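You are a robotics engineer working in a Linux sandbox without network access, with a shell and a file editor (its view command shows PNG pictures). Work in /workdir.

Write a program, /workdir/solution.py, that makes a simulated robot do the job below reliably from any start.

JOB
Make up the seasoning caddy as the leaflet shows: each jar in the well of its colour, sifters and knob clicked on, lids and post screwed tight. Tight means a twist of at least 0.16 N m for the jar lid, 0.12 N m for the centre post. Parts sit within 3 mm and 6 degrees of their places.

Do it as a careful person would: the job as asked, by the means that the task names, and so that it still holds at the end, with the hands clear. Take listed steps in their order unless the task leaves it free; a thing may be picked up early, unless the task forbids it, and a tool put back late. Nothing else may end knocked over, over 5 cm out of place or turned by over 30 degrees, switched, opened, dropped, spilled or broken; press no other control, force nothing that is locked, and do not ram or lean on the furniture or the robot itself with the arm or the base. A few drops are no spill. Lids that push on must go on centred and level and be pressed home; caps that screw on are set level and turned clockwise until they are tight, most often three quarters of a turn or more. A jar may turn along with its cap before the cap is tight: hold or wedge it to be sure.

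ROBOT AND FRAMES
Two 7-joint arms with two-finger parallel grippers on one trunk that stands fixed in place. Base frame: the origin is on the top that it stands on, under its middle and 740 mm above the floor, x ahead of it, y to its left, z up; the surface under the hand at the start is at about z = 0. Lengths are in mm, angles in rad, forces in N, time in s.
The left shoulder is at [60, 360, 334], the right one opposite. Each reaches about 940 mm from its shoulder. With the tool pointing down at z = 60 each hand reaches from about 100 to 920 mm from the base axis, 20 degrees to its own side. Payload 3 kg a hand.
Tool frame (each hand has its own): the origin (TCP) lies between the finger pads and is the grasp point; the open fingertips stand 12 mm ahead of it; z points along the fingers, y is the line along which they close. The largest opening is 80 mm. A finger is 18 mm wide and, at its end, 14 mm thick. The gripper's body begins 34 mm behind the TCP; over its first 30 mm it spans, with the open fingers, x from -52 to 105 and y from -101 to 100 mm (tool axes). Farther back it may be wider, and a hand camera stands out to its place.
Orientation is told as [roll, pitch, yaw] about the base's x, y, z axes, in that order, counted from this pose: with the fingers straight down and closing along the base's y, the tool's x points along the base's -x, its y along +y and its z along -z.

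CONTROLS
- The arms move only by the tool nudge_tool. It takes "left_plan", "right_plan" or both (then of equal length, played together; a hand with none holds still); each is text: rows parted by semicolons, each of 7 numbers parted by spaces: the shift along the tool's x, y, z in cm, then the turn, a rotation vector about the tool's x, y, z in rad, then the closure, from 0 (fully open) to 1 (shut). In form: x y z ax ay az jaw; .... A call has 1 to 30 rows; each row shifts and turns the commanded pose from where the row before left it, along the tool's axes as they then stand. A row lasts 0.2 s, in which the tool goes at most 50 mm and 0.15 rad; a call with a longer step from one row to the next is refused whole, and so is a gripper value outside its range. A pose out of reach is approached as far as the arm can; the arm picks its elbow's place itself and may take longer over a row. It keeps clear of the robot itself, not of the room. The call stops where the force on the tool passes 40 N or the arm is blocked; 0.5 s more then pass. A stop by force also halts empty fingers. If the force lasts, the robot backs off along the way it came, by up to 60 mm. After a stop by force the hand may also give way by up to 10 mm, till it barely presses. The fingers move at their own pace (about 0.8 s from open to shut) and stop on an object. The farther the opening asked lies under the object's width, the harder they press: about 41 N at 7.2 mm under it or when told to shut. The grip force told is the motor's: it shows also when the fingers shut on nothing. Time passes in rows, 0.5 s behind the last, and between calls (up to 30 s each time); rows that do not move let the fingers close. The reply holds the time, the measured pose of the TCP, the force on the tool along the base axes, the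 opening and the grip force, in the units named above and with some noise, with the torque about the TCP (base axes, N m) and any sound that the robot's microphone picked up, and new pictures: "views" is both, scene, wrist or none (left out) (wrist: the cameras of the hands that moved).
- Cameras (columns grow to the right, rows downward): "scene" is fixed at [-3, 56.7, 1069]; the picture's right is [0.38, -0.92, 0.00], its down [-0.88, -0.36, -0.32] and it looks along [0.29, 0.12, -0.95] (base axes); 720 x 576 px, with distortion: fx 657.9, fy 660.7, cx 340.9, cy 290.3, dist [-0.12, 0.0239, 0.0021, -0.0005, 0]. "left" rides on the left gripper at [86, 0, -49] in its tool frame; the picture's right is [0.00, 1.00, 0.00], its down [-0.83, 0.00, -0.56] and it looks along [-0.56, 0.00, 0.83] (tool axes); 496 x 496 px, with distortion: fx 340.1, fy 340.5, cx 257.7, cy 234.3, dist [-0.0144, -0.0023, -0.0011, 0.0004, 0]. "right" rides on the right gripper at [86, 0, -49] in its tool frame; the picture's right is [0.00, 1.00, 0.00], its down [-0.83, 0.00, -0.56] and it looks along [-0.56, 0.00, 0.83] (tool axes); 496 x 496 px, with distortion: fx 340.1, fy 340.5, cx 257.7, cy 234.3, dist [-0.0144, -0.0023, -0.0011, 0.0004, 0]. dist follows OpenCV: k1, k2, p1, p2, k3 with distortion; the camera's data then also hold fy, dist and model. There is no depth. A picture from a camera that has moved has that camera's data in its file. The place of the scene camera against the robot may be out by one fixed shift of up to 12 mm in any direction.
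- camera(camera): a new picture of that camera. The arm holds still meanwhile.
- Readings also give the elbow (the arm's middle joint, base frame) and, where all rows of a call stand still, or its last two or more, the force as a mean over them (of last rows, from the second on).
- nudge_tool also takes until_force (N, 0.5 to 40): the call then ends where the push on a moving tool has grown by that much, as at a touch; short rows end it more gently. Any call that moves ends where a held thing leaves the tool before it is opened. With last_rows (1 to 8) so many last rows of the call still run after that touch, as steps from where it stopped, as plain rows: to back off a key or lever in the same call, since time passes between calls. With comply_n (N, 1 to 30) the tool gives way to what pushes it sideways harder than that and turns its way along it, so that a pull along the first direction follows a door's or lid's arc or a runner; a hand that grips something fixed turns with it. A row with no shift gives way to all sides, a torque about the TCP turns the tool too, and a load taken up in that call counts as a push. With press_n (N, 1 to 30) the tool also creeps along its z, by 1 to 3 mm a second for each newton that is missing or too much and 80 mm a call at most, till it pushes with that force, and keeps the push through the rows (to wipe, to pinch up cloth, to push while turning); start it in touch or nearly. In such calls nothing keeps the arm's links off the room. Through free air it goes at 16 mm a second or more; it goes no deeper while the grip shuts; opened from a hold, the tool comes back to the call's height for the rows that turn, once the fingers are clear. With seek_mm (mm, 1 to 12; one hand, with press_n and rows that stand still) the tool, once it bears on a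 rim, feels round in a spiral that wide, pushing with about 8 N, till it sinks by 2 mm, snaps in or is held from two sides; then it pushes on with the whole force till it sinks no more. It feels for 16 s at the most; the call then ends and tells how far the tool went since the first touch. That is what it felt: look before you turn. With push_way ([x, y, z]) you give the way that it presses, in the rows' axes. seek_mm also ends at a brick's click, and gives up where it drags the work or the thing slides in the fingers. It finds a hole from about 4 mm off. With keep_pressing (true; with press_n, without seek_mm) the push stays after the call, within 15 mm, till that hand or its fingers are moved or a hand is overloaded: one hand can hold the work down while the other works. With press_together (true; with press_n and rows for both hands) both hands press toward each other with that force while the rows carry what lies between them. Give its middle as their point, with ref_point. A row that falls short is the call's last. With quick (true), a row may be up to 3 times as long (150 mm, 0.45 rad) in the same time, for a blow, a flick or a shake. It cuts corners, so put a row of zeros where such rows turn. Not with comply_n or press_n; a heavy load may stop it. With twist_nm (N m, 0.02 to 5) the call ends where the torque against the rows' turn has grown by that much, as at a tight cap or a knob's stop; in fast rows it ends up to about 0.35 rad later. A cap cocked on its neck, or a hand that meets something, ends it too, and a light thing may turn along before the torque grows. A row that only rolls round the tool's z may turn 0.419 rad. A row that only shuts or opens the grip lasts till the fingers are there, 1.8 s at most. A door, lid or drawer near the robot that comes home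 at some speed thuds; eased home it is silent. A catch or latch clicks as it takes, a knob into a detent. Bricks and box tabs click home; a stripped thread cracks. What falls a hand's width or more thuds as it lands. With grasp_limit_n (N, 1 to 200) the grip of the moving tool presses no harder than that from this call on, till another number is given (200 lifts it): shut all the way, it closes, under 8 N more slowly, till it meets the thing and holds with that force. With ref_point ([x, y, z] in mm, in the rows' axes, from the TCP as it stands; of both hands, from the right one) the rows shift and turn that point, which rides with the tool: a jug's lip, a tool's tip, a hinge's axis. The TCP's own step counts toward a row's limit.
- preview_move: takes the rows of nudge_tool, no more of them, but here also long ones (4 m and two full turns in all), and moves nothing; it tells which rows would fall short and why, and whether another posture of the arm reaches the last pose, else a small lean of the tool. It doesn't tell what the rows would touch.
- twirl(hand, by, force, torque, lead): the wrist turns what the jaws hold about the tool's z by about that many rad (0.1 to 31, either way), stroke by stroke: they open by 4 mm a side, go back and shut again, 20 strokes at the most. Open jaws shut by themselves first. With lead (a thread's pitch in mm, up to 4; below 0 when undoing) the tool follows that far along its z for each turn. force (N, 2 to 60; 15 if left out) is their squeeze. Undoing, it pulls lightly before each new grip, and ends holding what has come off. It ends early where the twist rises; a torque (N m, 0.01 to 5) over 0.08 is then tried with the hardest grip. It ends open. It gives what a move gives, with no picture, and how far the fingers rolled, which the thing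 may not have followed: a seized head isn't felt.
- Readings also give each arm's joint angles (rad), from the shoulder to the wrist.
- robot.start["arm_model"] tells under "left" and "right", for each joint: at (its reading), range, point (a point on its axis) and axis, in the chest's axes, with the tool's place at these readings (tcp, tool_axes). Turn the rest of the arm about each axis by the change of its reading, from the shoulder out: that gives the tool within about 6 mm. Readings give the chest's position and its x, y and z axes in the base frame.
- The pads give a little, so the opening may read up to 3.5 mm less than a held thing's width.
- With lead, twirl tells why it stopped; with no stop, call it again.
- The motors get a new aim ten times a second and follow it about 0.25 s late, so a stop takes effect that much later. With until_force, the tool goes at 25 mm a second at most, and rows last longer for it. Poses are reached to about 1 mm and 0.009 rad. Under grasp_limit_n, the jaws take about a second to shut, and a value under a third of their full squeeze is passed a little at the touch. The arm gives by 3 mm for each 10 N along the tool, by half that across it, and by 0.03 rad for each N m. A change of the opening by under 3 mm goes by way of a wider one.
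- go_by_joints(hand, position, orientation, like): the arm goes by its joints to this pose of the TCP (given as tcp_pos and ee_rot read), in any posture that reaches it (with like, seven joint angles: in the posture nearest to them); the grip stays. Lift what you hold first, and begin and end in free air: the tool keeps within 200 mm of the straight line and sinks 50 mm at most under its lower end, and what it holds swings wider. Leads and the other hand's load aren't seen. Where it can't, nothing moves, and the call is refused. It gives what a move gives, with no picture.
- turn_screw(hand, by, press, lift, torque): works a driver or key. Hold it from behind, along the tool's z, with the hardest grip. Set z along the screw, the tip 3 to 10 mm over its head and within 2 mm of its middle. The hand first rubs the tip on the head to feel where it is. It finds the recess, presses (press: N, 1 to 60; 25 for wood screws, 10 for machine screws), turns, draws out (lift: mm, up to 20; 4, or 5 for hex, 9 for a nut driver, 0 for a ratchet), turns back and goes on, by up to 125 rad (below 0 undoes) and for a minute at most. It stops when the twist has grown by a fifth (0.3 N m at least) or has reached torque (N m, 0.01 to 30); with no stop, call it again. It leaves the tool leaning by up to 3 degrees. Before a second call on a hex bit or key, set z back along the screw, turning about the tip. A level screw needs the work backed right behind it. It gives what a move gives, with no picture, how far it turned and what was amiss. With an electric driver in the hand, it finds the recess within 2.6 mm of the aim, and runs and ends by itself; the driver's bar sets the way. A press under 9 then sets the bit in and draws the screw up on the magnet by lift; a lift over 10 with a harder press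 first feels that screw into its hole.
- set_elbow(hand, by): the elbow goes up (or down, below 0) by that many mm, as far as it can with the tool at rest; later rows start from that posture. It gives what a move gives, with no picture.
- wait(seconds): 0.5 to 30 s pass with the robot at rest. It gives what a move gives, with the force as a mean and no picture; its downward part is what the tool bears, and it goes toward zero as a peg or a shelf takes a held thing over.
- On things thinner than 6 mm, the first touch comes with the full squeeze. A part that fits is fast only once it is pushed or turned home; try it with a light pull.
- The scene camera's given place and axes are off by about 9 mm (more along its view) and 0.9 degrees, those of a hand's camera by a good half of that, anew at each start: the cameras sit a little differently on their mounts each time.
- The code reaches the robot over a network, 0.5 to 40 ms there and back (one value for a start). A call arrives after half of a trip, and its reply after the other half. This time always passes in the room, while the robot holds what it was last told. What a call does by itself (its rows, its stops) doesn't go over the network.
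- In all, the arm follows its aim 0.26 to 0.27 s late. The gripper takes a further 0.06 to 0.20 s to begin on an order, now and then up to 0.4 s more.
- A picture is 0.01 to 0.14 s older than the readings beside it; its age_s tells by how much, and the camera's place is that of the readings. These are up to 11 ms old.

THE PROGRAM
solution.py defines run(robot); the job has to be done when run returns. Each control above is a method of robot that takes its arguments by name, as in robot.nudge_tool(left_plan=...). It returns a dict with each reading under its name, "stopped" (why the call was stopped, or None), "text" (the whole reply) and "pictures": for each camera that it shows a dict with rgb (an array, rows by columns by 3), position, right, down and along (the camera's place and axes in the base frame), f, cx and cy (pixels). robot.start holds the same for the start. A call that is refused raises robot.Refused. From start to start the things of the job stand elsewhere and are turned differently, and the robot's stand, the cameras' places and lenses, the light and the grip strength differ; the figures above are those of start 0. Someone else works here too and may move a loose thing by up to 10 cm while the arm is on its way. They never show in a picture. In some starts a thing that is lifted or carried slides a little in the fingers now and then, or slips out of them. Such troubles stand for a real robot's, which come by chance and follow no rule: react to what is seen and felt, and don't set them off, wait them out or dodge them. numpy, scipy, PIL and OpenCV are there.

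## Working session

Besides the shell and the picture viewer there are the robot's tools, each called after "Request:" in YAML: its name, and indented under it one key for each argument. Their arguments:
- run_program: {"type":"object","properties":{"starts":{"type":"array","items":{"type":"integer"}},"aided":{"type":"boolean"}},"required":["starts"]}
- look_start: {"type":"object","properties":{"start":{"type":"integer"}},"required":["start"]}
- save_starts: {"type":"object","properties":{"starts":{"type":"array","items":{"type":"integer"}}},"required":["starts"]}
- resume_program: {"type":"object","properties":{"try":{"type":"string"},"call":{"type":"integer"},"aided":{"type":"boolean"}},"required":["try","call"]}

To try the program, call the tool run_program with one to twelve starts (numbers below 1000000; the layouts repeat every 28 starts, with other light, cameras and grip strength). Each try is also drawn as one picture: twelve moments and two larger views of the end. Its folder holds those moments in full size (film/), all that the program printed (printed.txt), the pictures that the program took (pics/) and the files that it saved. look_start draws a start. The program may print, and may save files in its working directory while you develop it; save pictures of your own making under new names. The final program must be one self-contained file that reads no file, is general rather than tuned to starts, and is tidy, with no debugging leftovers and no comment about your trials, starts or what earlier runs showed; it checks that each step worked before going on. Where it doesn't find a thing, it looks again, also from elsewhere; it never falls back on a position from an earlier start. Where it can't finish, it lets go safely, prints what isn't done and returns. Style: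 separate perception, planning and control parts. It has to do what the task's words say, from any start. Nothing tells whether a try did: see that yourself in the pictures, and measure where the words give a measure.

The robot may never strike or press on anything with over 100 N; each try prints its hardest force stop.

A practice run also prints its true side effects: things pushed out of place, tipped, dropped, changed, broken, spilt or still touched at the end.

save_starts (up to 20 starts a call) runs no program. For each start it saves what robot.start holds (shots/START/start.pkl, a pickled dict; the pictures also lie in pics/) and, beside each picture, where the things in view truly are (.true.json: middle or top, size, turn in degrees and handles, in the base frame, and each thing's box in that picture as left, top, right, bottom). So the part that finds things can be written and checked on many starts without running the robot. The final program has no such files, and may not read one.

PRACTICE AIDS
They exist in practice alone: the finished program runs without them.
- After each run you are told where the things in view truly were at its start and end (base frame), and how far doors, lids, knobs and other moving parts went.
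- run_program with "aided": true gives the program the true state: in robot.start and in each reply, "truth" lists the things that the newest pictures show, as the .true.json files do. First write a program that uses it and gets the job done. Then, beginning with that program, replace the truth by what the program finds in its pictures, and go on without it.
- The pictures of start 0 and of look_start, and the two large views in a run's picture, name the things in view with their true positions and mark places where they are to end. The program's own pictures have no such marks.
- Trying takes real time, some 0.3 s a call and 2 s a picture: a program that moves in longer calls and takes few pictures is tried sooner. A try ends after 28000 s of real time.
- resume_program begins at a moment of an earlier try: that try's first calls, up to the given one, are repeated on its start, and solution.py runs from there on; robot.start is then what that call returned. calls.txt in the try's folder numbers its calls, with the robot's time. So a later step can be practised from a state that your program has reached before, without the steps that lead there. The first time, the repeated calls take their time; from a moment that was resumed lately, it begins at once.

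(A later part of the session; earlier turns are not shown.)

```bash
cd /workdir; cat src/s4b_plan.py
```

```text
# ======================================================================================================
# Planning: grasps, and which part goes where next
# ======================================================================================================

WIDTH = {"jar": 43.6, "sifter": 38.0, "lid": 46.0, "post": 21.3, "knob": 37.2}          # between the pads
OPENING = {kind: width + 15 for kind, width in WIDTH.items()}
GRASP_HEIGHTS = {"jar": (70, 50, 30), "sifter": (14,), "lid": (15,), "post": (112, 80, 45), "knob": (19,)}
APPROACH, HOVER = 55.0, 42.0                # the hand comes from so far along its fingers; a load from so high
UPRIGHT_REACH = (312.0, 755.0)              # from a shoulder's axis, where the hand works well pointing down


class Grasp(NamedTuple):
    """A way to hold a part across its y axis: the TCP's z in its frame, the hand's tilt, the TCP's x."""
    height: float
    tilt: float
    aside: float = 0.0

    @property
    def tool(self):
        return shift([self.aside, 0, self.height]) @ rot_y(self.tilt) @ TOOL_DOWN


@lru_cache
def grasps_of(name, style):
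    """The grasps of a part that leave it clear of the gripper's body.

    Styles: "fitting" for its seat; "wide" and "low" to stand it up; "across" to leave it lying; "foot" if it
    is upside down.  Low grasps may be off the middle.
    """
    kind = name.split()[-1]
    shape, heights = SHAPES[name], GRASP_HEIGHTS[kind]
    heights, tilts = {
        "fitting": (heights[:1], np.array([0] if kind in ("sifter", "lid") else [0, 1, -1, 2, -2]) * 0.2),
        "wide": (heights[:1], np.arange(-5, 6) * 0.2),
        "low": (heights, np.arange(-8, 9) * 0.15),
        "across": (heights, [way * (np.pi / 2 + 0.3 * step) for way in (1, -1) for step in range(-3, 4)]),
        "foot": ([shape.height - heights[0]], np.pi + np.arange(-5, 6) * 0.2)}[style]
    asides = np.array([0, 1, -1] if style == "low" else [0]) * (12.0 if shape.square else 6.0)
    grasps = [Grasp(*way) for way in product(heights, tilts, asides)]
    return [grasp for grasp in grasps if place(inverse(grasp.tool), shape.cloud)[:, 2].min() > -31]


def opening_for(part):
    """How wide the fingers come to a part; a lying jar may be rolled on to a corner."""
    return OPENING[part.kind] + 7 * (part.lies and part.shape.square)


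def fingertips(tools, opening):
    return place(tools, grid([-9, 9], np.array([-12, 0, 0, 12]) + np.array([-1, -1, 1, 1]) * opening / 2, [12]))


def clear_of_floor(tools, part):
    """Tool poses lifted until the open fingertips stay above what the part lies on."""
    lowest = fingertips(tools, opening_for(part))[..., 2].min(-1)
    return shift(np.maximum(0, max(part.floor, 0) + 1 - lowest)[..., None] * UP) @ tools


def beyond_reach(points, hands=HANDS):
    """By how much places lie outside the rings in which the hands work pointing down, or in the other arm's lee."""
    beyond = []
    for hand in hands:
        reach, other = (spot[..., :2] - SHOULDER[hand][:2] for spot in (points, SHOULDER[other_hand(hand)]))
        radius = length(reach)
        passing = length(reach * np.clip(reach @ other / radius ** 2, 0, 1)[..., None] - other)
        beyond.append(np.max([UPRIGHT_REACH[0] - radius, radius - UPRIGHT_REACH[1], 275 - passing], 0))
    return np.maximum(0, np.min(beyond, 0))


@dataclass(eq=False)
class Hold:
    """One hand at a part that rests somewhere."""
    hand: str
    grasp: Grasp
    pose: np.ndarray            # the part's, turned by its symmetry to suit the grasp
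    tool: np.ndarray
    joints: np.ndarray
    approach: np.ndarray        # the posture drawn back along the fingers
    exit: list                  # the shifts that take the part out of its place
    hover: np.ndarray           # the posture at their end
    cost: float

    def cost_after(self, other):
        return self.cost + 0.2 * abs(self.joints - other.joints).max()


@dataclass(eq=False)
class Move:
    """A part to pick up, and where it is to go: a seat, a spot on the table, or (with no puts) the other hand."""
    part: Part
    pick: Hold
    puts: list = ()             # the holds that would do at the goal, the best first
    seat: Seat = None

    @property
    def cost(self):
        return self.pick.cost + sum(put.cost_after(self.pick) for put in self.puts[:1])


def cheapest(options):
    return min(options, key=lambda option: option.cost, default=None)


def paired(part, picks, puts, seat=None):
    moves = [Move(part, pick, sorted((put for put in puts if put.grasp == pick.grasp),
                                     key=lambda put: put.cost_after(pick)), seat) for pick in picks]
    return [move for move in moves if move.puts]


def way_out(room, joints, tool, part, cramped):
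    """The shifts that free a gripped part, and the posture at their end; a cramped one may first go aside."""
    rise = HOVER * UP
    asides = place(rot_z(np.arange(8) * TURN / 8), np.array([[55, 0, BOARD + 2]]))[:, 0] if cramped else []
    for shifts in [[rise]] + [[aside, rise] for aside in sorted(asides, key=lambda aside: aside @ tool[:3, 2])]:
        motions = np.eye(4)[None]
        for offset in shifts:
            motions = np.concatenate([motions, straight(motions[-1], offset)])
        gaps = room.gap(carry_balls(motions, part.balls()))
        if gaps.min() > min(gaps[0] - 3, 0):
            path = room.free_path(joints, motions[1:] @ tool, WIDTH[part.kind])
            if len(path) == len(motions) - 1:
                return shifts, path[-1]
    return None


def fingertip_poses(points):
    """Tool poses, turned and tilted in many ways, that have the lowest edge of the shut fingers at these points."""
    yaw, tilt = grid(np.arange(16) * TURN / 16, [0, 0.3, 0.6, 0.8, 1.0]).T
    turns = rot_z(yaw) @ rot_y(tilt) @ TOOL_DOWN @ shift(-np.c_[-9 * np.sign(tilt), 0 * tilt, 12 + 0 * tilt])
    return (shift(points)[:, None] @ turns).reshape(-1, 4, 4)


def pushing_poses(part, way, floor):
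    """Tool poses from which the shut fingers, and they alone, meet a part when they go this way."""
    cloud, across = part.cloud(), np.cross(UP, way)
    ahead, beside = np.array([way, across]) @ (cloud - part.middle).T
    level = np.r_[part.middle[:2], floor + min(part.shape.height / 3, 8)]
    asides = [-16, 0, 16] if part.lies and part.shape.square else [0]
    tips = [level + (ahead[abs(beside - aside) < 8].min() - back) * way + aside * across
            for aside, back in product(asides, (8, 16, 24))]
    tools = fingertip_poses(np.array(tips))
    balls = carry_balls(shift(14 * way) @ tools, hand_balls(0))
    gaps = cKDTree(cloud).query(balls[..., :3], distance_upper_bound=40)[0] - balls[..., 3]
    return tools[(gaps[:, :len(HAND_BALLS)].min(1) > 0) & (gaps[:, len(HAND_BALLS):].min(1) < -3)]


def dragging_poses(part, way):
    """Tool poses from which the shut fingers, let down on a low part, take it along this way.

    They bear on a flat top, or reach over the crest of a lying post.
    """
    axis, above = part.pose[:3, 2], np.r_[part.middle[:2], part.cloud()[:, 2].max() + 5]
    if part.kind == "post" and part.lies and abs(axis @ way) < 0.5:
        tools = fingertip_poses(above - 6 * (way + UP) + np.outer([0, -20, 20], axis))
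        return tools[(tools[:, :3, 2] @ way < -0.5) & (abs(tools[:, :3, 1] @ axis) > 0.88)]
    offsets = {"lid": [0], "sifter": [0], "jar": [0, -20, 12] if part.lies else []}.get(part.kind, [])
    return fingertip_poses(above + np.outer(offsets, axis))


class Planner:
    """Chooses holds and moves for one arm at a time; the other one waits in its rest posture."""

    def __init__(self, scene, joints_of):
        self.scene, self.joints_of = scene, joints_of
        self.rest = dict.fromkeys(HANDS)
        self.barred = {hand: [] for hand in HANDS}      # postures that have not worked out

    def room(self, hand, without=(), other_joints=None, cramped=None):
        """The room for one arm.  It has smaller margins round a cramped part, and no wall where that lies."""
        other_joints = self.rest[other_hand(hand)] if other_joints is None else other_joints
        walls, margins = self.scene.walls, ()
        if cramped:
            walls = np.r_[np.maximum(walls[:2], cramped.cloud()[:, :2].max(0)) + 9, walls[2]]
            margins = (8, self.scene.floors_near(cramped.middle, 110).max())
        return Room(hand, self.scene.points(without), walls, other_joints, self.barred[hand], *margins)

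    def holds(self, hand, part, grasps, without, near=None, each=2, cramped=False):
        """The best ways, `each` for every grasp, in which a hand can be at a part and take it away.

        A cramped jar may be met askew.
        """
        if length(part.middle - SHOULDER[hand]) > 1020:
            return []
        room, opening = self.room(hand, without, cramped=cramped and part), opening_for(part)
        if part.shape.square:
            ways = grid(np.arange(4) * TURN / 4, [0, 0.3, -0.3] if cramped else [0], range(len(grasps)))
        else:
            level_y = np.arctan2(part.pose[2, 1], part.pose[2, 0])
            ways = grid(level_y + np.arange(24) * TURN / 24, [0], range(len(grasps)))
        turns, skews, indices = ways[:, 0], ways[:, 1], ways[:, 2].astype(int)
        poses = part.pose @ rot_z(turns)
        exact = poses @ rot_z(skews) @ np.array([grasp.tool for grasp in grasps])[indices]
        tools = clear_of_floor(exact, part)
        lift = (tools - exact)[:, 2, 3]
        usable = np.flatnonzero((lift < (4.5 if part.kind == "sifter" else 8)) & (tools[:, 2, 2] < -0.35))
        gaps = room.hand_gap(tools[usable, None] @ shift(-UP * np.linspace(0, APPROACH, 4)[:, None]), opening).min(1)
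        usable, gaps = usable[gaps > 1.5], gaps[gaps > 1.5]
        tips = fingertips(tools, opening)
        on_board = tips[..., 2] < self.scene.table.lookup(ndimage.maximum_filter(self.scene.floor, 3), tips)
        costs, postures = room.best_postures(tools[usable], near)
        _, tilts, asides = np.array(grasps)[indices].T
        unsure = 6 * on_board.mean(1) + lift / 4 + 10 * abs(skews) + 3 * (asides != 0)
        unsure += 20 * abs(tilts) * (part.floor > CADDY_TOP - 5)
        costs += np.maximum(0, 14 - gaps) / 4 + (unsure + 5 * (1 + tools[:, 2, 2]) + 8 * abs(tools[:, 2, 1]))[usable]
        found = []
        for cost, joints, i in sorted(zip(costs, postures, usable), key=lambda option: option[0]):
            grasp, tool = grasps[indices[i]], tools[i]
            if np.isfinite(cost) and sum(hold.grasp == grasp for hold in found) < each and len(found) < 16:
                back = room.free_path(joints, straight(tool, -APPROACH * tool[:3, 2]), opening)
                out = len(back) == 4 and way_out(room, joints, tool, part, cramped)
                if out:
                    found.append(Hold(hand, grasp, poses[i], tool, joints, back[-1], *out, cost + len(out[0])))
        return found

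    def picks(self, hand, part, style, ignoring=(), **manner):
        without = self.scene.pile(part) + list(ignoring)
        return self.holds(hand, part, grasps_of(part.name, style), without, self.joints_of(hand), **manner)

    def seat_holds(self, hand, seat):
        return self.holds(hand, Part(seat.name, seat.pose), grasps_of(seat.name, "fitting"), seat.base.stack(), each=4)

    def middle_in_reach(self):
        """Whether a hand that points straight down can fit the post."""
        seat, = seats_for("post", self.scene.parts)
        return any(hold.grasp.tilt == 0 for hand in HANDS for hold in self.seat_holds(hand, seat))

    def direct_moves(self, part, puts, ignoring=()):
        """The moves of a level part straight to a seat; `puts` maps a hand and a seat to its holds there."""
        moves = []
        for hand in HANDS if part.stands else ():
            seats = [seat for other, seat in puts if other == hand and seat.name == part.name]
            picks = self.picks(hand, part, "fitting", ignoring, each=3) if seats else []
            moves += [move for seat in seats for move in paired(part, picks, puts[hand, seat], seat)]
        return moves

    def spots(self, part, hand, room_needed, shunned):
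        """Free spots, the handiest first, where a hand may leave a part."""
        spots, room = self.scene.free_spots([part])
        cost = (beyond_reach(spots, [hand]) / 60 + beyond_reach(spots) / 20 - np.minimum(room, 110) / 40
                + length(spots - part.middle) / 500 + np.maximum(0, spots[:, 0] - 450) / 100
                + np.maximum(0, 290 - length(spots - shunned[:, None])).sum(0) / 50)
        usable = (room > room_needed) & (beyond_reach(spots) < 30)
        chosen = []
        for spot in spots[usable][np.argsort(cost[usable])]:
            if len(chosen) < 14 and all(length(spot - other) > 90 for other in chosen):
                chosen.append(spot)
        return chosen

    def table_holds(self, hand, part, grasps, useful=lambda there: True, upright=True, shunned=()):
        """Holds that leave a part on a free spot of the table where it is of use; upright, or leaning as it does."""
        poses = rot_z(np.arange(3 if part.shape.square else 1) * np.pi / 6)
        if not upright:
            poses = rot_z(np.arange(8) * TURN / 8) @ shift(-np.r_[part.middle[:2], part.floor]) @ part.pose
        room_needed = 95 if part.lies and not upright else 56
        for spot in self.spots(part, hand, room_needed, np.array([self.scene.caddy.middle, *shunned])):
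            found = []
            for there in (Part(part.name, pose) for pose in shift(spot) @ poses):
                holds = self.holds(hand, there, grasps, [part])
                found += holds if holds and useful(Part(part.name, at_rest(there))) else []
            if found:
                return found
        return []

    def relocation(self, part, useful=lambda there: True, shunned=()):
        """A move that stands an ill-placed part on a useful spot, or is a first step to that."""
        if part.pose[2, 2] < -0.5:
            return cheapest([Move(part, pick) for hand in HANDS for pick in self.picks(hand, part, "foot")])

        def can_be_stood_up(there):
            return any(self.picks(hand, there, "wide", [part]) for hand in HANDS)

        as_it_is = [] if part.stands else [("across" if part.lies else "low", False)]
        for style, upright in [("wide", True), ("low", True)] + as_it_is:
            moves = []
            for hand in HANDS:
                picks = self.picks(hand, part, style, cramped=style != "wide")
                if picks:
                    puts = self.table_holds(hand, part, sorted({pick.grasp for pick in picks}),
                                            can_be_stood_up if style == "across" else useful, upright, shunned)
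                    moves += paired(part, picks, puts)
            if moves:
                return cheapest(moves)
        return None

    def clearance(self, part):
        """A move that takes away a loose neighbour which keeps the hands from a part."""
        near = [other for other in self.scene.parts if other is not part and not other.base
                and other.kind != "caddy" and length(other.middle - part.middle) < 200]
        styles = ("foot",) if part.pose[2, 2] < -0.5 else ("low", "across")

        def ways(ignoring):
            return sum(len(self.picks(*way, ignoring, cramped=True)) for way in product(HANDS, [part], styles))

        as_it_is = ways(())
        for blockers in [[other] for other in near] + [near]:
            if ways(blockers) > as_it_is:
                moves = filter(None, (self.relocation(other, shunned=[part.middle]) for other in blockers))
                return cheapest(moves)
        return None

    def next_move(self, puts):
        """The best move of a loose part towards one of these seats, or None."""
        names = {seat.name for _, seat in puts}
        parts = [part for part in self.scene.parts if part.name in names and not part.base]
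        move = cheapest([move for part in parts for move in self.direct_moves(part, puts)])
        for part in parts:
            move = move or self.relocation(part, partial(self.direct_moves, puts=puts, ignoring=[part]))
        for part in parts:
            move = move or self.clearance(part)
        return move

    def ways_off(self, part):
        """Free ways over the table, as rows of motions, that take a part out of its corner; the best first."""
        room, ways = self.room(HANDS[0], [part], cramped=part), []
        style = "across" if part.lies else "foot" if part.pose[2, 2] < 0 else "wide"
        for angle in np.arange(16) * TURN / 16:
            motions = shift(np.arange(0, 166, 15)[:, None] * [np.cos(angle), np.sin(angle), 0])
            floors = self.scene.table.lookup(self.scene.floor, place(motions, part.cloud())).max(1)
            gaps, middles = room.gap(carry_balls(motions, part.balls())), place(motions, part.middle[None])[:, 0]
            free = (floors <= floors[0]) & (gaps > min(gaps[0] - 3, 15)) & (middles[:, 0] > min(middles[0, 0] - 1, 40))
            openness = np.minimum(STAND_TREE.query(middles)[0], (room.walls[:2] - middles[:, :2]).min(1) + 60)
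            for end in {min(end, np.argmin(np.r_[free, False]) - 1) for end in (4, 7, 11)} - {-1, 0, 1}:
                there = Part(part.name, motions[end] @ part.pose)
                in_reach = any(self.picks(hand, there, style, [part], each=1) for hand in HANDS)
                ways.append((openness[end] - openness[0] + in_reach * (200 - 8 * end), motions[:end + 1]))
        return [motions for worth, motions in sorted(ways, key=lambda way: -way[0]) if worth > 25]

    def shove(self, part):
        """A hold from which the shut fingers can drag or push a part that no hand can grip out of its corner."""
        floor = self.scene.floors_near(part.middle, 60).max()
        rooms = {hand: [self.room(hand, without, cramped=part) for without in ([part], ())] for hand in HANDS}
        ways = self.ways_off(part)
        for motions, drag in [*product(ways, [True]), *product(ways, [False])]:
            holds, offset = [], motions[-1, :3, 3]
            poses = dragging_poses(part, unit(offset)) if drag else pushing_poses(part, unit(offset), floor)
            for hand, (room, beside) in rooms.items():
                tools = poses[(beside.hand_gap(poses, 0) > 2.5) & (room.hand_gap(motions[-1] @ poses, 0) > 2.5)]
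                costs, postures = beside.best_postures(tools, self.joints_of(hand))
                costs += 5 * abs(tools[:, 2, 2] + 0.9)
                for i in np.argsort(costs)[:min(np.isfinite(costs).sum(), 6)]:
                    back = straight(np.eye(4), -APPROACH * tools[i, :3, 2])
                    before = beside.free_path(postures[i], back @ tools[i], 0)
                    after = room.free_path(postures[i], np.concatenate([motions, back @ motions[-1]]) @ tools[i], 0)
                    if len(before) == 4 and len(after) == len(motions) + 4:
                        holds.append(Hold(hand, None, part.pose, tools[i], postures[i], before[-1], [offset],
                                          after[-1], costs[i]))
            if holds:
                return cheapest(holds)
        return None

    def handover(self, giver, name, grasp):
        """Where the other hand can take a part that is held by its foot: the postures of giver and taker."""
        taker, opening = other_hand(giver), OPENING[name.split()[-1]]
        x, y, z, yaw, roll = grid([330, 420, 510], [-80, 0, 80], [400, 470], [-0.6, 0, 0.6], np.arange(8) * TURN / 8).T
        poses = shift(np.c_[x, y, z]) @ rot_z(yaw) @ rot_x(np.sign(SHOULDER[giver][1]) * np.pi / 2) @ rot_z(roll)
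        tools = {giver: poses @ grasp, taker: poses @ rot_z(np.pi / 2) @ grasps_of(name, "fitting")[0].tool}
        rooms = {hand: Room(hand, self.scene.points(), self.scene.walls, None, self.barred[hand]) for hand in HANDS}
        costs, joints = zip(*[rooms[hand].best_postures(tools[hand]) for hand in (giver, taker)])
        for i in np.argsort(sum(costs))[:40]:
            tool, beside_giver = tools[taker][i], self.room(taker, (), joints[0][i])
            path = rooms[taker].free_path(joints[1][i], straight(tool, -90 * tool[:3, 2]), opening)
            if np.isfinite(sum(costs)[i]) and len(path) == 4 and beside_giver.arm_gap(path[-1]) > 0:
                return joints[0][i], path[-1]
        raise Trouble(f"the hands cannot meet to turn the {name} over")

    def free_turn(self, hand, part, way):
        """How far the hand can turn about a mounted part's axis from where it is, clockwise if `way` is -1."""
        room, joints = self.room(hand, part.stack()), self.joints_of(hand)
        tools = about(part.middle, rot_z(way * np.arange(1, 31) * 0.1)) @ room.arm.tool(joints)
        return max(0.1 * len(room.free_path(joints, tools, OPENING[part.kind] + 5)) - 0.1, 0)

    def caddy_shifts(self):
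        """Straight shifts of the caddy through free room that bring its middle within reach, and no shift."""
        scene, centre = self.scene, self.scene.caddy.pose[:2, 3]
        things = np.r_[scene.points(scene.pile(scene.caddy)), STAND]
        tree = cKDTree(np.r_[things[things[:, 2] < 120], scene.table.cells[scene.floor.ravel() > 0]][:, :2])
        shifts = grid(np.arange(-120, 121, 8), np.arange(-120, 121, 8))
        gaps = tree.query(centre + np.linspace(0, 1, 6)[:, None, None] * shifts)[0] - scene.caddy.shape.half_width
        free = gaps.min(0) > min(gaps[0, 0] - 1, 8)
        cost = beyond_reach(centre + shifts) + length(shifts) / 5 + np.maximum(0, 20 - gaps[-1]) / 2
        return [np.zeros(3)] + [np.r_[offset, 0] for offset in shifts[free][np.argsort(cost[free])[:7:3]]]

    def caddy_move(self, seats):
        """A way to turn and shift the caddy, by a jar without a lid, so that more of these seats come in reach.

        Returns the jar, the hold on it and the motions (base frame) to go through, or None.
        """
        caddy, places = self.scene.caddy, np.array([seat.pose[:3, 3] for seat in seats])
        places = np.r_[places, [caddy.pose[:3, 3]] * 2]
        carried = self.scene.pile(caddy)
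        lidded = [part.stack()[-2] for part in carried if part.kind == "lid"]

        def worth(motions):
            beyond = beyond_reach(place(motions, places))
            return (beyond == 0).sum(-1) - np.minimum(beyond, 150).sum(-1) / 400

        ways = []
        for offset, way in product(self.caddy_shifts(), (1, -1)):
            turns = about(caddy.pose[:3, 3] + offset, rot_z(way * np.arange(0.1, 3.5, 0.1))) @ shift(offset)
            motions = np.concatenate([straight(np.eye(4), offset, int(length(offset) / 10) + 1), turns])
            idle = length(place(motions, places) - places).max(1) < 30
            ways.append((motions, np.where(idle, -np.inf, worth(motions) - np.arange(len(motions)) / 100)))
        best, option = worth(np.eye(4)) - 0.05, None
        for hand, jar in product(HANDS, [part for part in carried if part.kind == "jar" and part not in lidded]):
            room = self.room(hand, carried)
            for hold, (motions, values) in product(self.picks(hand, jar, "fitting", each=4), ways):
                values = values - hold.cost / 30
                if values.max() > best:
                    path = room.free_path(hold.joints, motions[:values.argmax() + 1] @ hold.tool, OPENING["jar"])
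                    for end in np.argsort(-values[:len(path)])[:4]:
                        tool = motions[end] @ hold.tool
                        away = room.free_path(path[end], straight(tool, -APPROACH * tool[:3, 2]), OPENING["jar"])
                        if values[end] > best and len(away) == 4:
                            best, option = values[end], (jar, hold, motions[:end + 1])
        return option
```

```bash
cd /workdir; cat src/s5_rig.py; sed -n 1,230p src/s6_skills.py
```

```text
# ======================================================================================================
# Control: the robot's calls
# ======================================================================================================

class Refusal(Trouble):
    """The robot turned a call down; nothing has moved."""


class Bump(Trouble):
    """An arm has met something on its way."""


class Rig:
    """The robot's controls, with its latest readings."""

    def __init__(self, robot):
        self.robot, self.state = robot, robot.start
        self.jaw = {hand: min(max(1 - self.opening(hand) / 80, 0), 1) for hand in HANDS}
        self.sounds = []

    def tool(self, hand):
        return pose_from_reading(self.state[hand + "_tcp_pos"], self.state[hand + "_ee_rot"])

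    def joints(self, hand):
        return np.array(self.state[hand + "_joint angles"])

    def opening(self, hand):
        return self.state[hand + "_opening"]

    def torque(self, hand):
        """The twist that works against a clockwise turn of the hand, seen from above."""
        return max(self.state[hand + "_torque"][2], 0.0)

    def holds(self, hand):
        """Whether there is anything between the shut fingers."""
        return self.jaw[hand] == 1 and self.opening(hand) > 8

    def grips(self, hand, kind, askew=False):
        """Whether the shut fingers are as far apart as a part of this kind is wide, or as a jar is askew."""
        excess = self.opening(hand) - WIDTH[kind]
        return self.holds(hand) and -3.5 < excess < (14.5 if askew and kind == "jar" else 3.5)

    def distance(self, hand, tool):
        """How far the tool is from a pose; a turn counts as it shows 50 mm from the TCP."""
        return max(length((self.tool(hand) - tool)[:3, 3]), 50 * angle_between(self.tool(hand), tool))

    def balls(self, hand):
        """Balls that fill an arm, its hand and its fingers."""
        return np.concatenate([ARMS[hand].balls(self.joints(hand))[0],
                               carry_balls(self.tool(hand), hand_balls(self.opening(hand)))])

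    def _call(self, control, **arguments):
        try:
            reply = getattr(self.robot, control)(**arguments)
        except self.robot.Refused as refusal:
            raise Refusal(f"{control} was refused: {refusal}") from None
        if "left_tcp_pos" in reply:
            self.state = reply
        if reply.get("heard"):
            self.sounds.append(str(reply["heard"]))
        return reply

    def picture(self, hand):
        return self._call("camera", camera=hand)["pictures"][hand]

    def wait(self):
        self._call("wait", seconds=1.0)

    def glide(self, hand, joints, tool=None):
        """Goes by the joints to a posture, or to a tool pose in the posture nearest to it."""
        tool = ARMS[hand].tool(joints) if tool is None else tool
        reply = self._call("go_by_joints", hand=hand, position=tool[:3, 3].tolist(),
                           orientation=angles_of(tool).tolist(), like=np.asarray(joints).tolist())
        if any(word in str(reply["stopped"]) for word in ("force", "blocked")):
            raise Bump(f"the {hand} arm met something")
        if reply["stopped"] or self.distance(hand, tool) > 6:
            raise Trouble(f"the {hand} arm did not arrive: {reply['stopped']}")

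    def trim(self, hand, tool, within=0.6):
        """Goes a short way to a tool pose; by the joints, which is the more exact, if the robot will."""
        try:
            for _ in range(2):
                if self.distance(hand, tool) > within:
                    self.glide(hand, self.joints(hand), tool)
        except Refusal:
            if self.sweep(hand, [(tool, 3)], until_force=8):
                raise Trouble(f"the {hand} hand met something") from None

    def nudge(self, hand, steps, **options):
        """Plays steps (poses relative to the tool), in as few calls as may be; tells why, if one was stopped."""
        rows = [" ".join(f"{number:.5f}" for number in (*(untwist(step) / [10, 10, 10, 1, 1, 1]), self.jaw[hand]))
                for step in steps]
        for first in range(0, len(rows), 30):
            reply = self._call("nudge_tool", **{hand + "_plan": "; ".join(rows[first:first + 30])}, **options)
            if reply["stopped"]:
                return str(reply["stopped"])
        return ""

    def sweep(self, hand, legs, **options):
        """Goes straight from pose to pose; each comes with its pace in mm per row."""
        here, steps = self.tool(hand), []
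        for goal, pace in legs:
            change = untwist(inverse(here) @ goal)
            rows = int(max(length(change[:3]) / pace, length(change[3:]) / min(pace / 100, 0.14))) + 1
            between = twist(np.linspace(0, 1, rows + 1)[:, None] * change)
            here, steps = goal, steps + list(inverse(between[:-1]) @ between[1:])
        stopped = self.nudge(hand, steps, **options)
        if not stopped and self.distance(hand, here) > 10:
            raise Trouble(f"the {hand} arm fell short of its aim")
        return stopped

    def slide(self, hand, offset, pace=12.0, **options):
        """Shifts the tool by an offset given in base axes."""
        return self.sweep(hand, [(shift(offset) @ self.tool(hand), pace)], **options)

    def turn(self, hand, centre, angle, pace, **options):
        """Turns the tool about the upright line through a point, by `pace` rad per row."""
        rows, tool = int(abs(angle) / pace - 1e-6) + 1, self.tool(hand)
        return self.nudge(hand, [inverse(tool) @ about(centre, rot_z(angle / rows)) @ tool] * rows, **options)

    def roll(self, hand, angle):
        """Turns the tool briskly about its own axis."""
        rows = int(abs(angle) / 0.38) + 1
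        self.nudge(hand, [rot_z(angle / rows)] * rows)

    def pressing(self, hand, force):
        """The options that make a move push straight down with a force."""
        return {"press_n": force, "push_way": (-self.tool(hand)[2, :3]).tolist()}

    def feel_in(self, hand, force):
        """Pushes down and feels round for a way in."""
        self.nudge(hand, [np.eye(4)] * 3, seek_mm=4, **self.pressing(hand, force))

    def set_opening(self, hand, opening):
        jaw = min(max(1 - opening / 80, 0), 1)
        if jaw != self.jaw[hand] or opening and abs(self.opening(hand) - opening) > 3:
            self.jaw[hand] = jaw
            self.nudge(hand, [np.eye(4)])


# ======================================================================================================
# Control: travelling and looking
# ======================================================================================================

CRUISE, BLIND_CRUISE = 120.0, 300.0         # how high the hand and its load travel, after and before the survey
SEARCH_ORDER = [colour + " jar" for colour in COLOURS] + ["post", "knob", "lid", "sifter"]


class Missing(Trouble):
    """A part is not where it was believed to be."""

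    def __init__(self, part):
        super().__init__(f"the {part.name} is not where it was")
        self.part = part


class Stuck(Missing):
    """No hand can get at a part where it is believed to be."""

    def __str__(self):
        return f"the {self.part.name} cannot be brought to its place"


class Dropped(Trouble):
    """A part has left the fingers about this place."""

    def __init__(self, part, spot):
        super().__init__(f"the {part.name} slipped out of the fingers")
        self.spot = spot


@dataclass(eq=False)
class Load:
    """A part in a hand; poses are in the tool frame."""
    hand: str
    part: Part
    pose: np.ndarray
    looks_like: np.ndarray      # its pose as the hand's camera made it out
    last_felt: np.ndarray       # where (base frame) the fingers last felt it
    sag: float = 0.0            # how much lower it may hang than it seems to

    @property
    def grasp(self):
        tool = inverse(self.pose)
        return Grasp(tool[2, 3], np.arctan2(-tool[0, 2], -tool[2, 2]), tool[0, 3])

    def balls(self):
        return carry_balls(self.pose, self.part.shape.balls)


class Scout:
    """Moves the arms through the room, one at a time, and finds things with their cameras."""

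    def __init__(self, robot):
        self.rig, self.rng = Rig(robot), np.random.default_rng(0)
        self.scene = Scene(np.concatenate([self.rig.balls(hand) for hand in HANDS]), self.rng)
        self.planner = Planner(self.scene, self.rig.joints)
        pictures = robot.start["pictures"]
        self.cameras = {hand: Camera(inverse(self.rig.tool(hand)) @ given_pose(pictures[hand])) for hand in HANDS}
        self.survey_views = [self.view(hand, pictures[hand]) for hand in HANDS]
        self.cruise, self.parked, self.load = BLIND_CRUISE, set(), None
        self.bumps = {hand: [] for hand in HANDS}       # postures in which an arm has met something unknown

    def view(self, hand, picture=None):
        """A picture of a hand's camera, with what the robot itself and the leaflets hide in it."""
        view = View(picture or self.rig.picture(hand), self.cameras[hand], self.rig.tool(hand))
        fingers = self.rig.balls(hand)[-2 * len(FINGER_BALLS):] + [0, 0, 0, 2]
        links = ARMS[hand].balls(self.rig.joints(hand))[0][LINK_OF_BALL < 4]
        view.fixed_depth = view.depth_with(np.concatenate([
            fingers, links, self.rig.balls(other_hand(hand)), balls_at(STAND[::3], 10),
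            balls_at(self.scene.leaflets, 8)]))
        return view

    def check_load(self):
        load = self.load
        here = self.rig.tool(load.hand)[:3, 3]
        if not self.rig.holds(load.hand):
            raise Dropped(load.part, (load.last_felt + here) / 2)
        load.last_felt = here

    def back_off(self, hand, origin, aim):
        """Takes an arm back that has met something between two postures, and notes an obstacle there."""
        arm, here = ARMS[hand], self.rig.joints(hand)
        heading = unit((arm.tool(here + 0.05 * (aim - origin)) - arm.tool(here))[:3, 3])
        obstacle = place(arm.tool(here), HAND_BALLS[:, :3]) + 25 * heading
        self.scene.clutter = np.r_[self.scene.clutter, obstacle]
        self.bumps[hand].append(here)
        self.rig.glide(hand, origin)
        if sum(map(len, self.bumps.values())) > 2:
            raise Unsafe("the arms keep meeting things that were not seen")

    def travel(self, hand, goals):
        """Takes an arm to the first of these postures that it finds a way to; returns that one's index."""
        self.parked.discard(hand)
        load = self.load if self.load and self.load.hand == hand else None
        room, refused = self.planner.room(hand, other_joints=self.rig.joints(other_hand(hand))), []
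        for index, goal in [*enumerate(goals[:4])] * 2:
            way = Route(room, self.rig.joints(hand), goal, self.rig.opening(hand), load and load.balls(),
                        self.cruise, refused + self.bumps[hand], self.rng).find()
            for joints in way:
                before = self.rig.joints(hand)
                try:
                    self.rig.glide(hand, joints)
                except Refusal:
                    refused.append(joints)
                    break
                except Bump:
                    self.planner.barred[hand].append(goal)
                    self.back_off(hand, before, joints)
                    raise
                if load:
                    self.check_load()
                if joints is way[-1]:
                    return index
        self.planner.barred[hand] += list(goals[:4])
        raise Trouble(f"there is no way for the {hand} arm")

    def park(self, hand):
        if hand not in self.parked:
            self.travel(hand, plan_rest(Room(hand, self.scene.points(), self.scene.walls, None)))
            self.parked.add(hand)
            self.planner.rest[hand] = self.rig.joints(hand)

    def go(self, hand, goals):
        self.park(other_hand(hand))
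        return self.travel(hand, goals)

    def look(self, target, distances, hands=HANDS, unlike=(), **manner):
        """A view of a place from the first distance that allows one, unlike the given views; or None."""
        eyes = [view.pose[:3, 3] for view in unlike]
        for distance in distances:
            plans = {hand: plan_look(self.planner.room(hand), self.cameras[hand].mount, np.asarray(target, float),
                                     distance, self.rig.joints(hand), self.rig.opening(hand), eyes, **manner)
                     for hand in hands}
            for hand in sorted(filter(plans.get, hands), key=lambda h: plans[h][0][0] + (h in self.parked)):
                try:
                    self.go(hand, [joints for _, joints in plans[hand]])
                    return self.view(hand)
                except Trouble:
                    continue
        return None

    def look_around(self, target, distances, count, hands=HANDS):
        """Views of a place from several sides."""
        views = []
        for _ in range(count):
            views += filter(None, [self.look(target, distances, hands, views)])
        return views

    def scan(self, rows, distance, first_y):
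        """Views of the whole table from above; each hand works outwards as far as it sees the table go on."""
        views = []
        for hand, side in zip(HANDS, (1, -1)):
            for step in range(5):
                y = first_y + side * 250 * (step + (side > 0))
                _, left, right = self.scene.table.extent()
                if step and not right + 100 < y < left - 30:
                    break
                for x in rows[::(-1) ** step]:
                    views += filter(None, [self.look([x, y, 0], [distance], [hand], floor=self.cruise, steep=2.5)])
                self.scene.map_table(self.survey_views + views)
        self.survey_views += views
        return views

    def survey(self):
        """Maps the table, finds the parts and learns how the cameras sit."""
        for hand, side in (("right", -1), ("left", 1)):
            self.park(other_hand(hand))
            tools = shift([360, side * 330, 430]) @ rot_z(side * np.array([1.2, 1.0, 1.4])) @ TOOL_DOWN
            costs, postures = self.planner.room(hand).best_postures(tools)
            self.go(hand, postures[np.isfinite(costs)])
            self.survey_views.append(self.view(hand))
            self.scene.map_table(self.survey_views)
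        self.scan((450, 170), 470, 0)
        views = self.survey_views
        align_cameras(views, list(self.cameras.values()))
        self.scene.map_table(views)
        self.scene.map_leaflets(views)
        if not self.scene.find_caddy(views) and not self.scene.find_caddy(self.scan((310,), 400, -125)):
            raise Trouble("the caddy is nowhere to be seen")
        for name in SEARCH_ORDER:
            self.scene.find(name, views)
        self.scene.map_clutter(views)
        self.cruise = CRUISE
        self.parked.clear()
        self.scene.calibrate(views + self.close_views("right") + self.close_views("left"), list(self.cameras.values()))
        self.park("right")

    def close_views(self, hand):
        """Views from all round the caddy and a small part, which tell how a hand's camera sits."""
        views = self.look_around(self.scene.caddy.middle, (220, 300, 400), 3, [hand])
        small = [part for part in self.scene.parts if part.stands and part.kind in ("sifter", "lid")]
        for part in sorted(small, key=lambda part: abs(length((part.middle - SHOULDER[hand])[:2]) - 480))[:1]:
            views += self.look_around(part.middle, (160, 220), 3, [hand])
        return views

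    def search(self, name, around):
        """Looks for a lacking part near a place, from more and more sides, then all over the table."""
        if around is not None:
            views = []
            for distances in ((220, 300, 380), (220, 300, 380), (320, 400), (420, 500)):
                views += filter(None, [self.look([*around[:2], 20], distances, unlike=views)])
                if len(views) > 1 and self.scene.find(name, views, around, 60 * len(views)):
                    return
        for rows, first_y in (((330, 90), -125), ((540, 250), -60)):
            if self.scene.find(name, self.scan(rows, 400, first_y)):
                return
        raise Trouble(f"a {name} is nowhere to be seen")

    def find_caddy_again(self, reach):
        for distances in ((260, 340, 420), (400, 480)):
            views = self.look_around(self.scene.caddy.middle, distances, 2)
            if views and self.scene.refind_caddy(views, reach):
                return
        raise Trouble("the caddy is not where it was")


# ======================================================================================================
# Control: handling the parts
# ======================================================================================================

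class Fit(NamedTuple):
    """How a kind of part goes on.  Heights count from its final place."""
    entry: float                # where it meets what it goes on
    push: float                 # the force that it gets
    rest: float = 0.0           # where a threaded part rests before it is turned
    pitch: float = 0.0
    twist: float = 0.0          # the torque (N m) that it gets
```

```bash
cd /workdir; sed -n 231,520p src/s6_skills.py
```

```text
FITS = {"jar": Fit(18.0, 6), "sifter": Fit(6.5, 14), "knob": Fit(11.0, 16),
        "lid": Fit(18.6, 5, rest=5.0, pitch=4.0, twist=0.38), "post": Fit(12.0, 5, rest=3.0, pitch=1.0, twist=0.27)}


class Fitter(Scout):
    """Picks parts up and fits them."""

    def reach_for(self, part, hold, shut=False):
        """Brings the open fingers round a part, or the shut ones to it; returns its pose, turned to suit the grasp."""
        hand, top = hold.hand, self.scene.pile(part)[-1]
        before, stood = top.pose, part.stands
        self.rig.set_opening(hand, 0 if shut else opening_for(part))
        self.go(hand, [hold.approach])
        if not self.scene.confirm(top, self.view(hand)):
            raise Missing(part)
        motion = top.pose @ inverse(before)
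        tool = clear_of_floor(motion @ hold.tool, part)
        if angle_between(tool, hold.tool) > 0.13 or length((tool - hold.tool)[:3, 3]) > 12 or stood > part.stands:
            raise Trouble(f"the {part.name} lies otherwise than it seemed from afar")
        legs = [(tool @ shift(-UP * back), pace) for back, pace in ((APPROACH - 8, 4), (6, 5), (0, 2))]
        try:
            if not self.rig.sweep(hand, legs, until_force=5):
                self.rig.trim(hand, tool, 1.0)
            elif self.rig.distance(hand, tool) < 3:
                self.rig.trim(hand, self.rig.tool(hand) @ shift(-1.5 * UP))
            else:
                raise Trouble(f"the fingers met something on their way to the {part.name}")
        except Trouble:
            part.sights = []
            self.planner.barred[hand].append(hold.joints)
            self.rig.sweep(hand, [(tool @ shift(-UP * APPROACH), 8)])
            raise
        return motion @ hold.pose

    def grip(self, hand, part, askew=False):
        self.rig.set_opening(hand, 0)
        if not self.rig.grips(hand, part.kind, askew):
            self.let_go(hand, part.kind)
            raise Missing(part)

    def let_go(self, hand, kind):
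        self.rig.set_opening(hand, max(OPENING[kind], self.rig.opening(hand) + 10))
        self.rig.slide(hand, -APPROACH * self.rig.tool(hand)[:3, 2])

    def take_up(self, hand, part, pose):
        """Notes a gripped part as the load: the pads have squared it up and centred it between them."""
        tool = self.rig.tool(hand)
        pose = inverse(tool) @ pose
        pose = turned_onto(pose[:3, 1], np.array([0, 1, 0])) @ pose
        pose[1, 3] = 0
        self.scene.parts = [other for other in self.scene.parts if other is not part]
        self.load = Load(hand, part, pose, held_pose(part.name, pose, self.view(hand), tool, False), tool[:3, 3])

    def pick(self, part, hold):
        pose = self.reach_for(part, hold)
        self.grip(hold.hand, part, askew=True)
        self.take_up(hold.hand, part, pose)
        for offset in hold.exit:
            self.rig.slide(hold.hand, offset)
        self.check_load()

    def view_past_load(self):
        """A view from the loaded hand; it also shows whether the load has slid in the fingers."""
        load = self.load
        self.check_load()
        view, tool = self.view(load.hand), self.rig.tool(load.hand)
        seen = held_pose(load.part.name, load.looks_like, view, tool)
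        slide = seen @ inverse(load.looks_like)
        cloud = place(load.pose, load.part.shape.cloud)
        if length(place(slide, cloud) - cloud).max() > 1.5:
            load.pose, load.looks_like = slide @ load.pose, seen
        view.fixed_depth = view.depth_with(carry_balls(tool, load.balls()))
        return view

    def load_offset(self, pose):
        """From a pose to where the load is."""
        return (self.rig.tool(self.load.hand) @ self.load.pose - pose)[:3, 3]

    def lower(self, pose, entry, force):
        """Lowers the load till it bears with a force, gently from `entry` above a pose on."""
        load = self.load
        tool, early = pose @ inverse(load.pose), 22 if load.part.shape.height > 50 else 8
        self.rig.trim(load.hand, shift(UP * (entry + early + load.sag)) @ tool)
        near, beyond = (shift(UP * height) @ tool for height in (entry + 3, -9))
        self.rig.sweep(load.hand, [(near, 4), (beyond, max(1.2, (entry + 12) / 16))], until_force=force)
        self.check_load()

    def leave_load(self, pose, base=None):
        part, self.load = self.load.part, None
        part.pose, part.base, part.sights = pose, base, []
        self.scene.parts.append(part)

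    def set_down(self, holds=()):
        """Stands the load on a free spot of the table."""
        load = self.load
        holds = holds or sorted(self.planner.table_holds(load.hand, load.part, [load.grasp]), key=lambda h: h.cost)
        if not holds:
            raise Trouble(f"there is no room to put the {load.part.name} down")
        pose = holds[self.go(load.hand, [hold.hover for hold in holds])].pose
        self.view_past_load()
        self.lower(pose, 4, 4)
        height = self.load_offset(pose)[2]
        if height > load.sag + 7:
            load.sag = height
            self.scene.clutter = np.r_[self.scene.clutter, place(pose, grid([-20, 20], [-20, 20], [10]))]
            self.rig.slide(load.hand, HOVER * UP)
            raise Trouble(f"the {load.part.name} met something above the table")
        self.leave_load(at_rest(Part(load.part.name, pose)))
        self.let_go(load.hand, load.part.kind)

    def shove(self, part, hold):
        """Drags or pushes a part over the table with the shut fingers; returns about where it has gone."""
        hand, rig = hold.hand, self.rig
        on_top = fingertips(hold.tool, 0)[:, 2].min() > part.middle[2] + 5
        self.reach_for(part, hold, shut=True)
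        if on_top:
            rig.slide(hand, -12 * UP, 1.5, until_force=3)
        rig.slide(hand, hold.exit[0], 4, **rig.pressing(hand, 6) if on_top else {"until_force": 12})
        spot = part.middle + 0.8 * (rig.tool(hand) - hold.tool)[:3, 3]
        self.scene.parts.remove(part)
        rig.slide(hand, -APPROACH * rig.tool(hand)[:3, 2], 8)
        return spot

    def turn_over(self):
        """Hands a load that is held by its foot over to the other hand."""
        load = self.load
        giver, taker, part = load.hand, other_hand(load.hand), load.part
        giving, taking = self.planner.handover(giver, part.name, inverse(load.pose))
        self.go(giver, [giving])
        self.rig.set_opening(taker, OPENING[part.kind])
        self.travel(taker, [taking])
        self.view_past_load()
        pose = self.rig.tool(giver) @ load.pose @ rot_z(np.pi / 2)
        tool = pose @ grasps_of(part.name, "fitting")[0].tool
        if not self.rig.sweep(taker, [(tool @ shift(-UP * 50), 5), (tool, 4)], until_force=5):
            self.rig.set_opening(taker, 0)
        if not self.rig.grips(taker, part.kind):
            self.let_go(taker, part.kind)
            raise Trouble(f"the {taker} hand could not take the {part.name}")
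        self.let_go(giver, part.kind)
        self.take_up(taker, part, pose)

    def sight_seat(self, seat):
        """Checks the seat's place, and the load's, from above the seat."""
        view, scene = self.view_past_load(), self.scene
        if not scene.confirm(seat.base, view):
            if not scene.refind_caddy([view], 12):
                raise Missing(seat.base)
            scene.confirm(seat.base, view)

    def insert(self, pose):
        """Pushes the load into a pose, feeling for the way in if it bears on a rim.  Returns its pose, if it is in."""
        hand, fit = self.load.hand, FITS[self.load.part.kind]
        clicks = self.load.part.kind in ("sifter", "knob")

        def is_in():
            clicked = any("snap" in sound for sound in self.rig.sounds)
            return clicks and clicked or self.load_offset(pose)[2] < (1.5 if clicks else 3.5)

        self.rig.sounds.clear()
        self.lower(pose, fit.entry - fit.rest, fit.push)
        if is_in():
            return pose
        self.rig.feel_in(hand, max(fit.push, 10))
        self.check_load()
        return shift(self.load_offset(pose) * [1, 1, 0]) @ pose if is_in() else None

    def mount(self, seat, holds):
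        """Brings the load to its seat, fits it there and lets go."""
        hand, part, fit = self.load.hand, self.load.part, FITS[self.load.part.kind]
        offsets = [inverse(seat.pose) @ hold.pose @ shift(UP * fit.rest) for hold in holds]
        chosen = self.go(hand, [hold.hover for hold in holds])
        for _ in range(2):
            self.sight_seat(seat)
            aim = seat.pose @ offsets[chosen]
            tool = aim @ inverse(self.load.pose)
            if lean(inverse(holds[chosen].tool) @ tool) > 0.12 or not self.rig.grips(hand, part.kind):
                raise Trouble(f"the {part.name} has shifted in the fingers")
            pose = self.insert(aim)
            if pose is not None:
                self.leave_load(pose, seat.base)
                part.turned, part.slack = 0.0, fit.pitch > 0
                return self.screw(hand, part) if part.slack else self.let_go(hand, part.kind)
            self.rig.slide(hand, UP * max(HOVER - fit.rest - self.load_offset(aim)[2], 10), 6)
        raise Trouble(f"the {part.name} does not go on")

    def grip_anew(self, hand, part, way):
        """Opens the fingers, turns as far as can be about a part on its thread, and grips it again."""
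        angle, (_, tilt, yaw) = way * self.planner.free_turn(hand, part, way), angles_of(self.rig.tool(hand))
        grasp = min(grasps_of(part.name, "fitting"), key=lambda grasp: abs(grasp.tilt - tilt))
        self.rig.set_opening(hand, OPENING[part.kind] + 5)
        if grasp.tilt:
            self.rig.turn(hand, part.middle, angle, 0.12)
        else:
            self.rig.roll(hand, -angle)
        self.rig.trim(hand, shift(part.pose[:3, 3]) @ rot_z(yaw + angle) @ grasp.tool, 0.8)
        self.rig.set_opening(hand, 0)
        if not self.rig.grips(hand, part.kind):
            raise Missing(part)

    def stroke(self, hand, part, angle, pace, limit=None):
        """Turns a part on its thread by up to an angle, clockwise if below 0.  Tells whether the twist met a limit."""
        way, fit, rig = np.sign(angle), FITS[part.kind], self.rig
        if self.planner.free_turn(hand, part, way) < min(abs(angle), 0.5):
            self.grip_anew(hand, part, -way)
        angle, before = way * min(abs(angle), self.planner.free_turn(hand, part, way)), rig.tool(hand)
        options = {"twist_nm": max(limit - rig.torque(hand), 0.1), "press_n": 4} if limit else {}
        stop = rig.turn(hand, part.middle, angle, pace, **options) if abs(angle) > 0.15 else "no room"
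        made = -way * angle_between(before, rig.tool(hand))
        sunk = np.clip(np.array([part.turned, part.turned + made]) * fit.pitch / TURN, 0, fit.rest)
        part.pose, part.turned = shift(UP * (sunk[0] - sunk[1])) @ part.pose, part.turned + made
        if "torque" in stop or limit and rig.torque(hand) > limit:
            return True
        if stop or abs(made) < 0.1:
            self.planner.barred[hand].append(rig.joints(hand))
            raise Trouble(f"the {hand} hand cannot turn the {part.name} on from there")
        return False

    def screw(self, hand, part):
        """Turns a gripped part clockwise, briskly at first and slowly at the end, till it is tight; then lets go."""
        fit, resisted = FITS[part.kind], False
        full = fit.rest / fit.pitch * TURN
        try:
            while part.slack and part.turned < 2 * full:
                if not resisted and part.turned < full - 1.4:
                    resisted = self.stroke(hand, part, part.turned - full + 1, 0.1, 0.6 * fit.twist)
                elif not self.stroke(hand, part, -0.45, 0.015, fit.twist):
                    resisted = False
                elif part.turned > 0.8 * full:
                    part.slack = False
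                else:
                    break
            if part.slack:
                self.take_off(hand, part)
                raise Trouble(f"the {part.name} did not sit right on its thread")
        finally:
            if not self.load:
                self.let_go(hand, part.kind)

    def take_off(self, hand, part):
        """Unscrews a gripped part and lifts it; it is the load again if it has come free."""
        part.turned = min(part.turned, 1.2 * FITS[part.kind].rest / FITS[part.kind].pitch * TURN)
        while part.turned > -0.8:
            self.stroke(hand, part, max(part.turned, 0) + 1.2, 0.1)
        tool = self.rig.tool(hand)
        if self.rig.slide(hand, HOVER * UP, 3, until_force=6):
            self.rig.sweep(hand, [(tool, 3)], until_force=8)
        else:
            part.base, part.slack = None, False
            self.take_up(hand, part, shift(HOVER * UP + part.pose[:3, 3]) @ rot_z(angles_of(tool)[2]))

    def tighten(self, part):
        """Takes hold of a part that was left slack on its thread, and screws it on."""
        hold = cheapest([hold for hand in HANDS for hold in self.planner.picks(hand, part, "fitting", part.stack())])
        if not hold:
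            raise Trouble(f"the slack {part.name} is out of reach")
        self.reach_for(part, hold)
        self.grip(hold.hand, part)
        self.screw(hold.hand, part)

    def move_caddy(self, jar, hold, motions):
        """Drags the caddy over the table by a jar in its well."""
        hand = hold.hand
        self.reach_for(jar, hold)
        self.grip(hand, jar)
        start = self.rig.tool(hand)
        tools = np.concatenate([[start], shift(2 * UP) @ motions @ start])
        try:
            self.rig.sweep(hand, [(tool, 10.5) for tool in tools[1:]])
        finally:
            moved = self.rig.tool(hand) @ inverse(start) @ self.scene.caddy.pose
            yaw = np.arctan2(moved[1, 0], moved[0, 0])
            self.scene.move(self.scene.caddy, shift(moved[:3, 3] * [1, 1, 0]) @ rot_z(yaw))
            self.let_go(hand, "jar")
        self.find_caddy_again(24)
```

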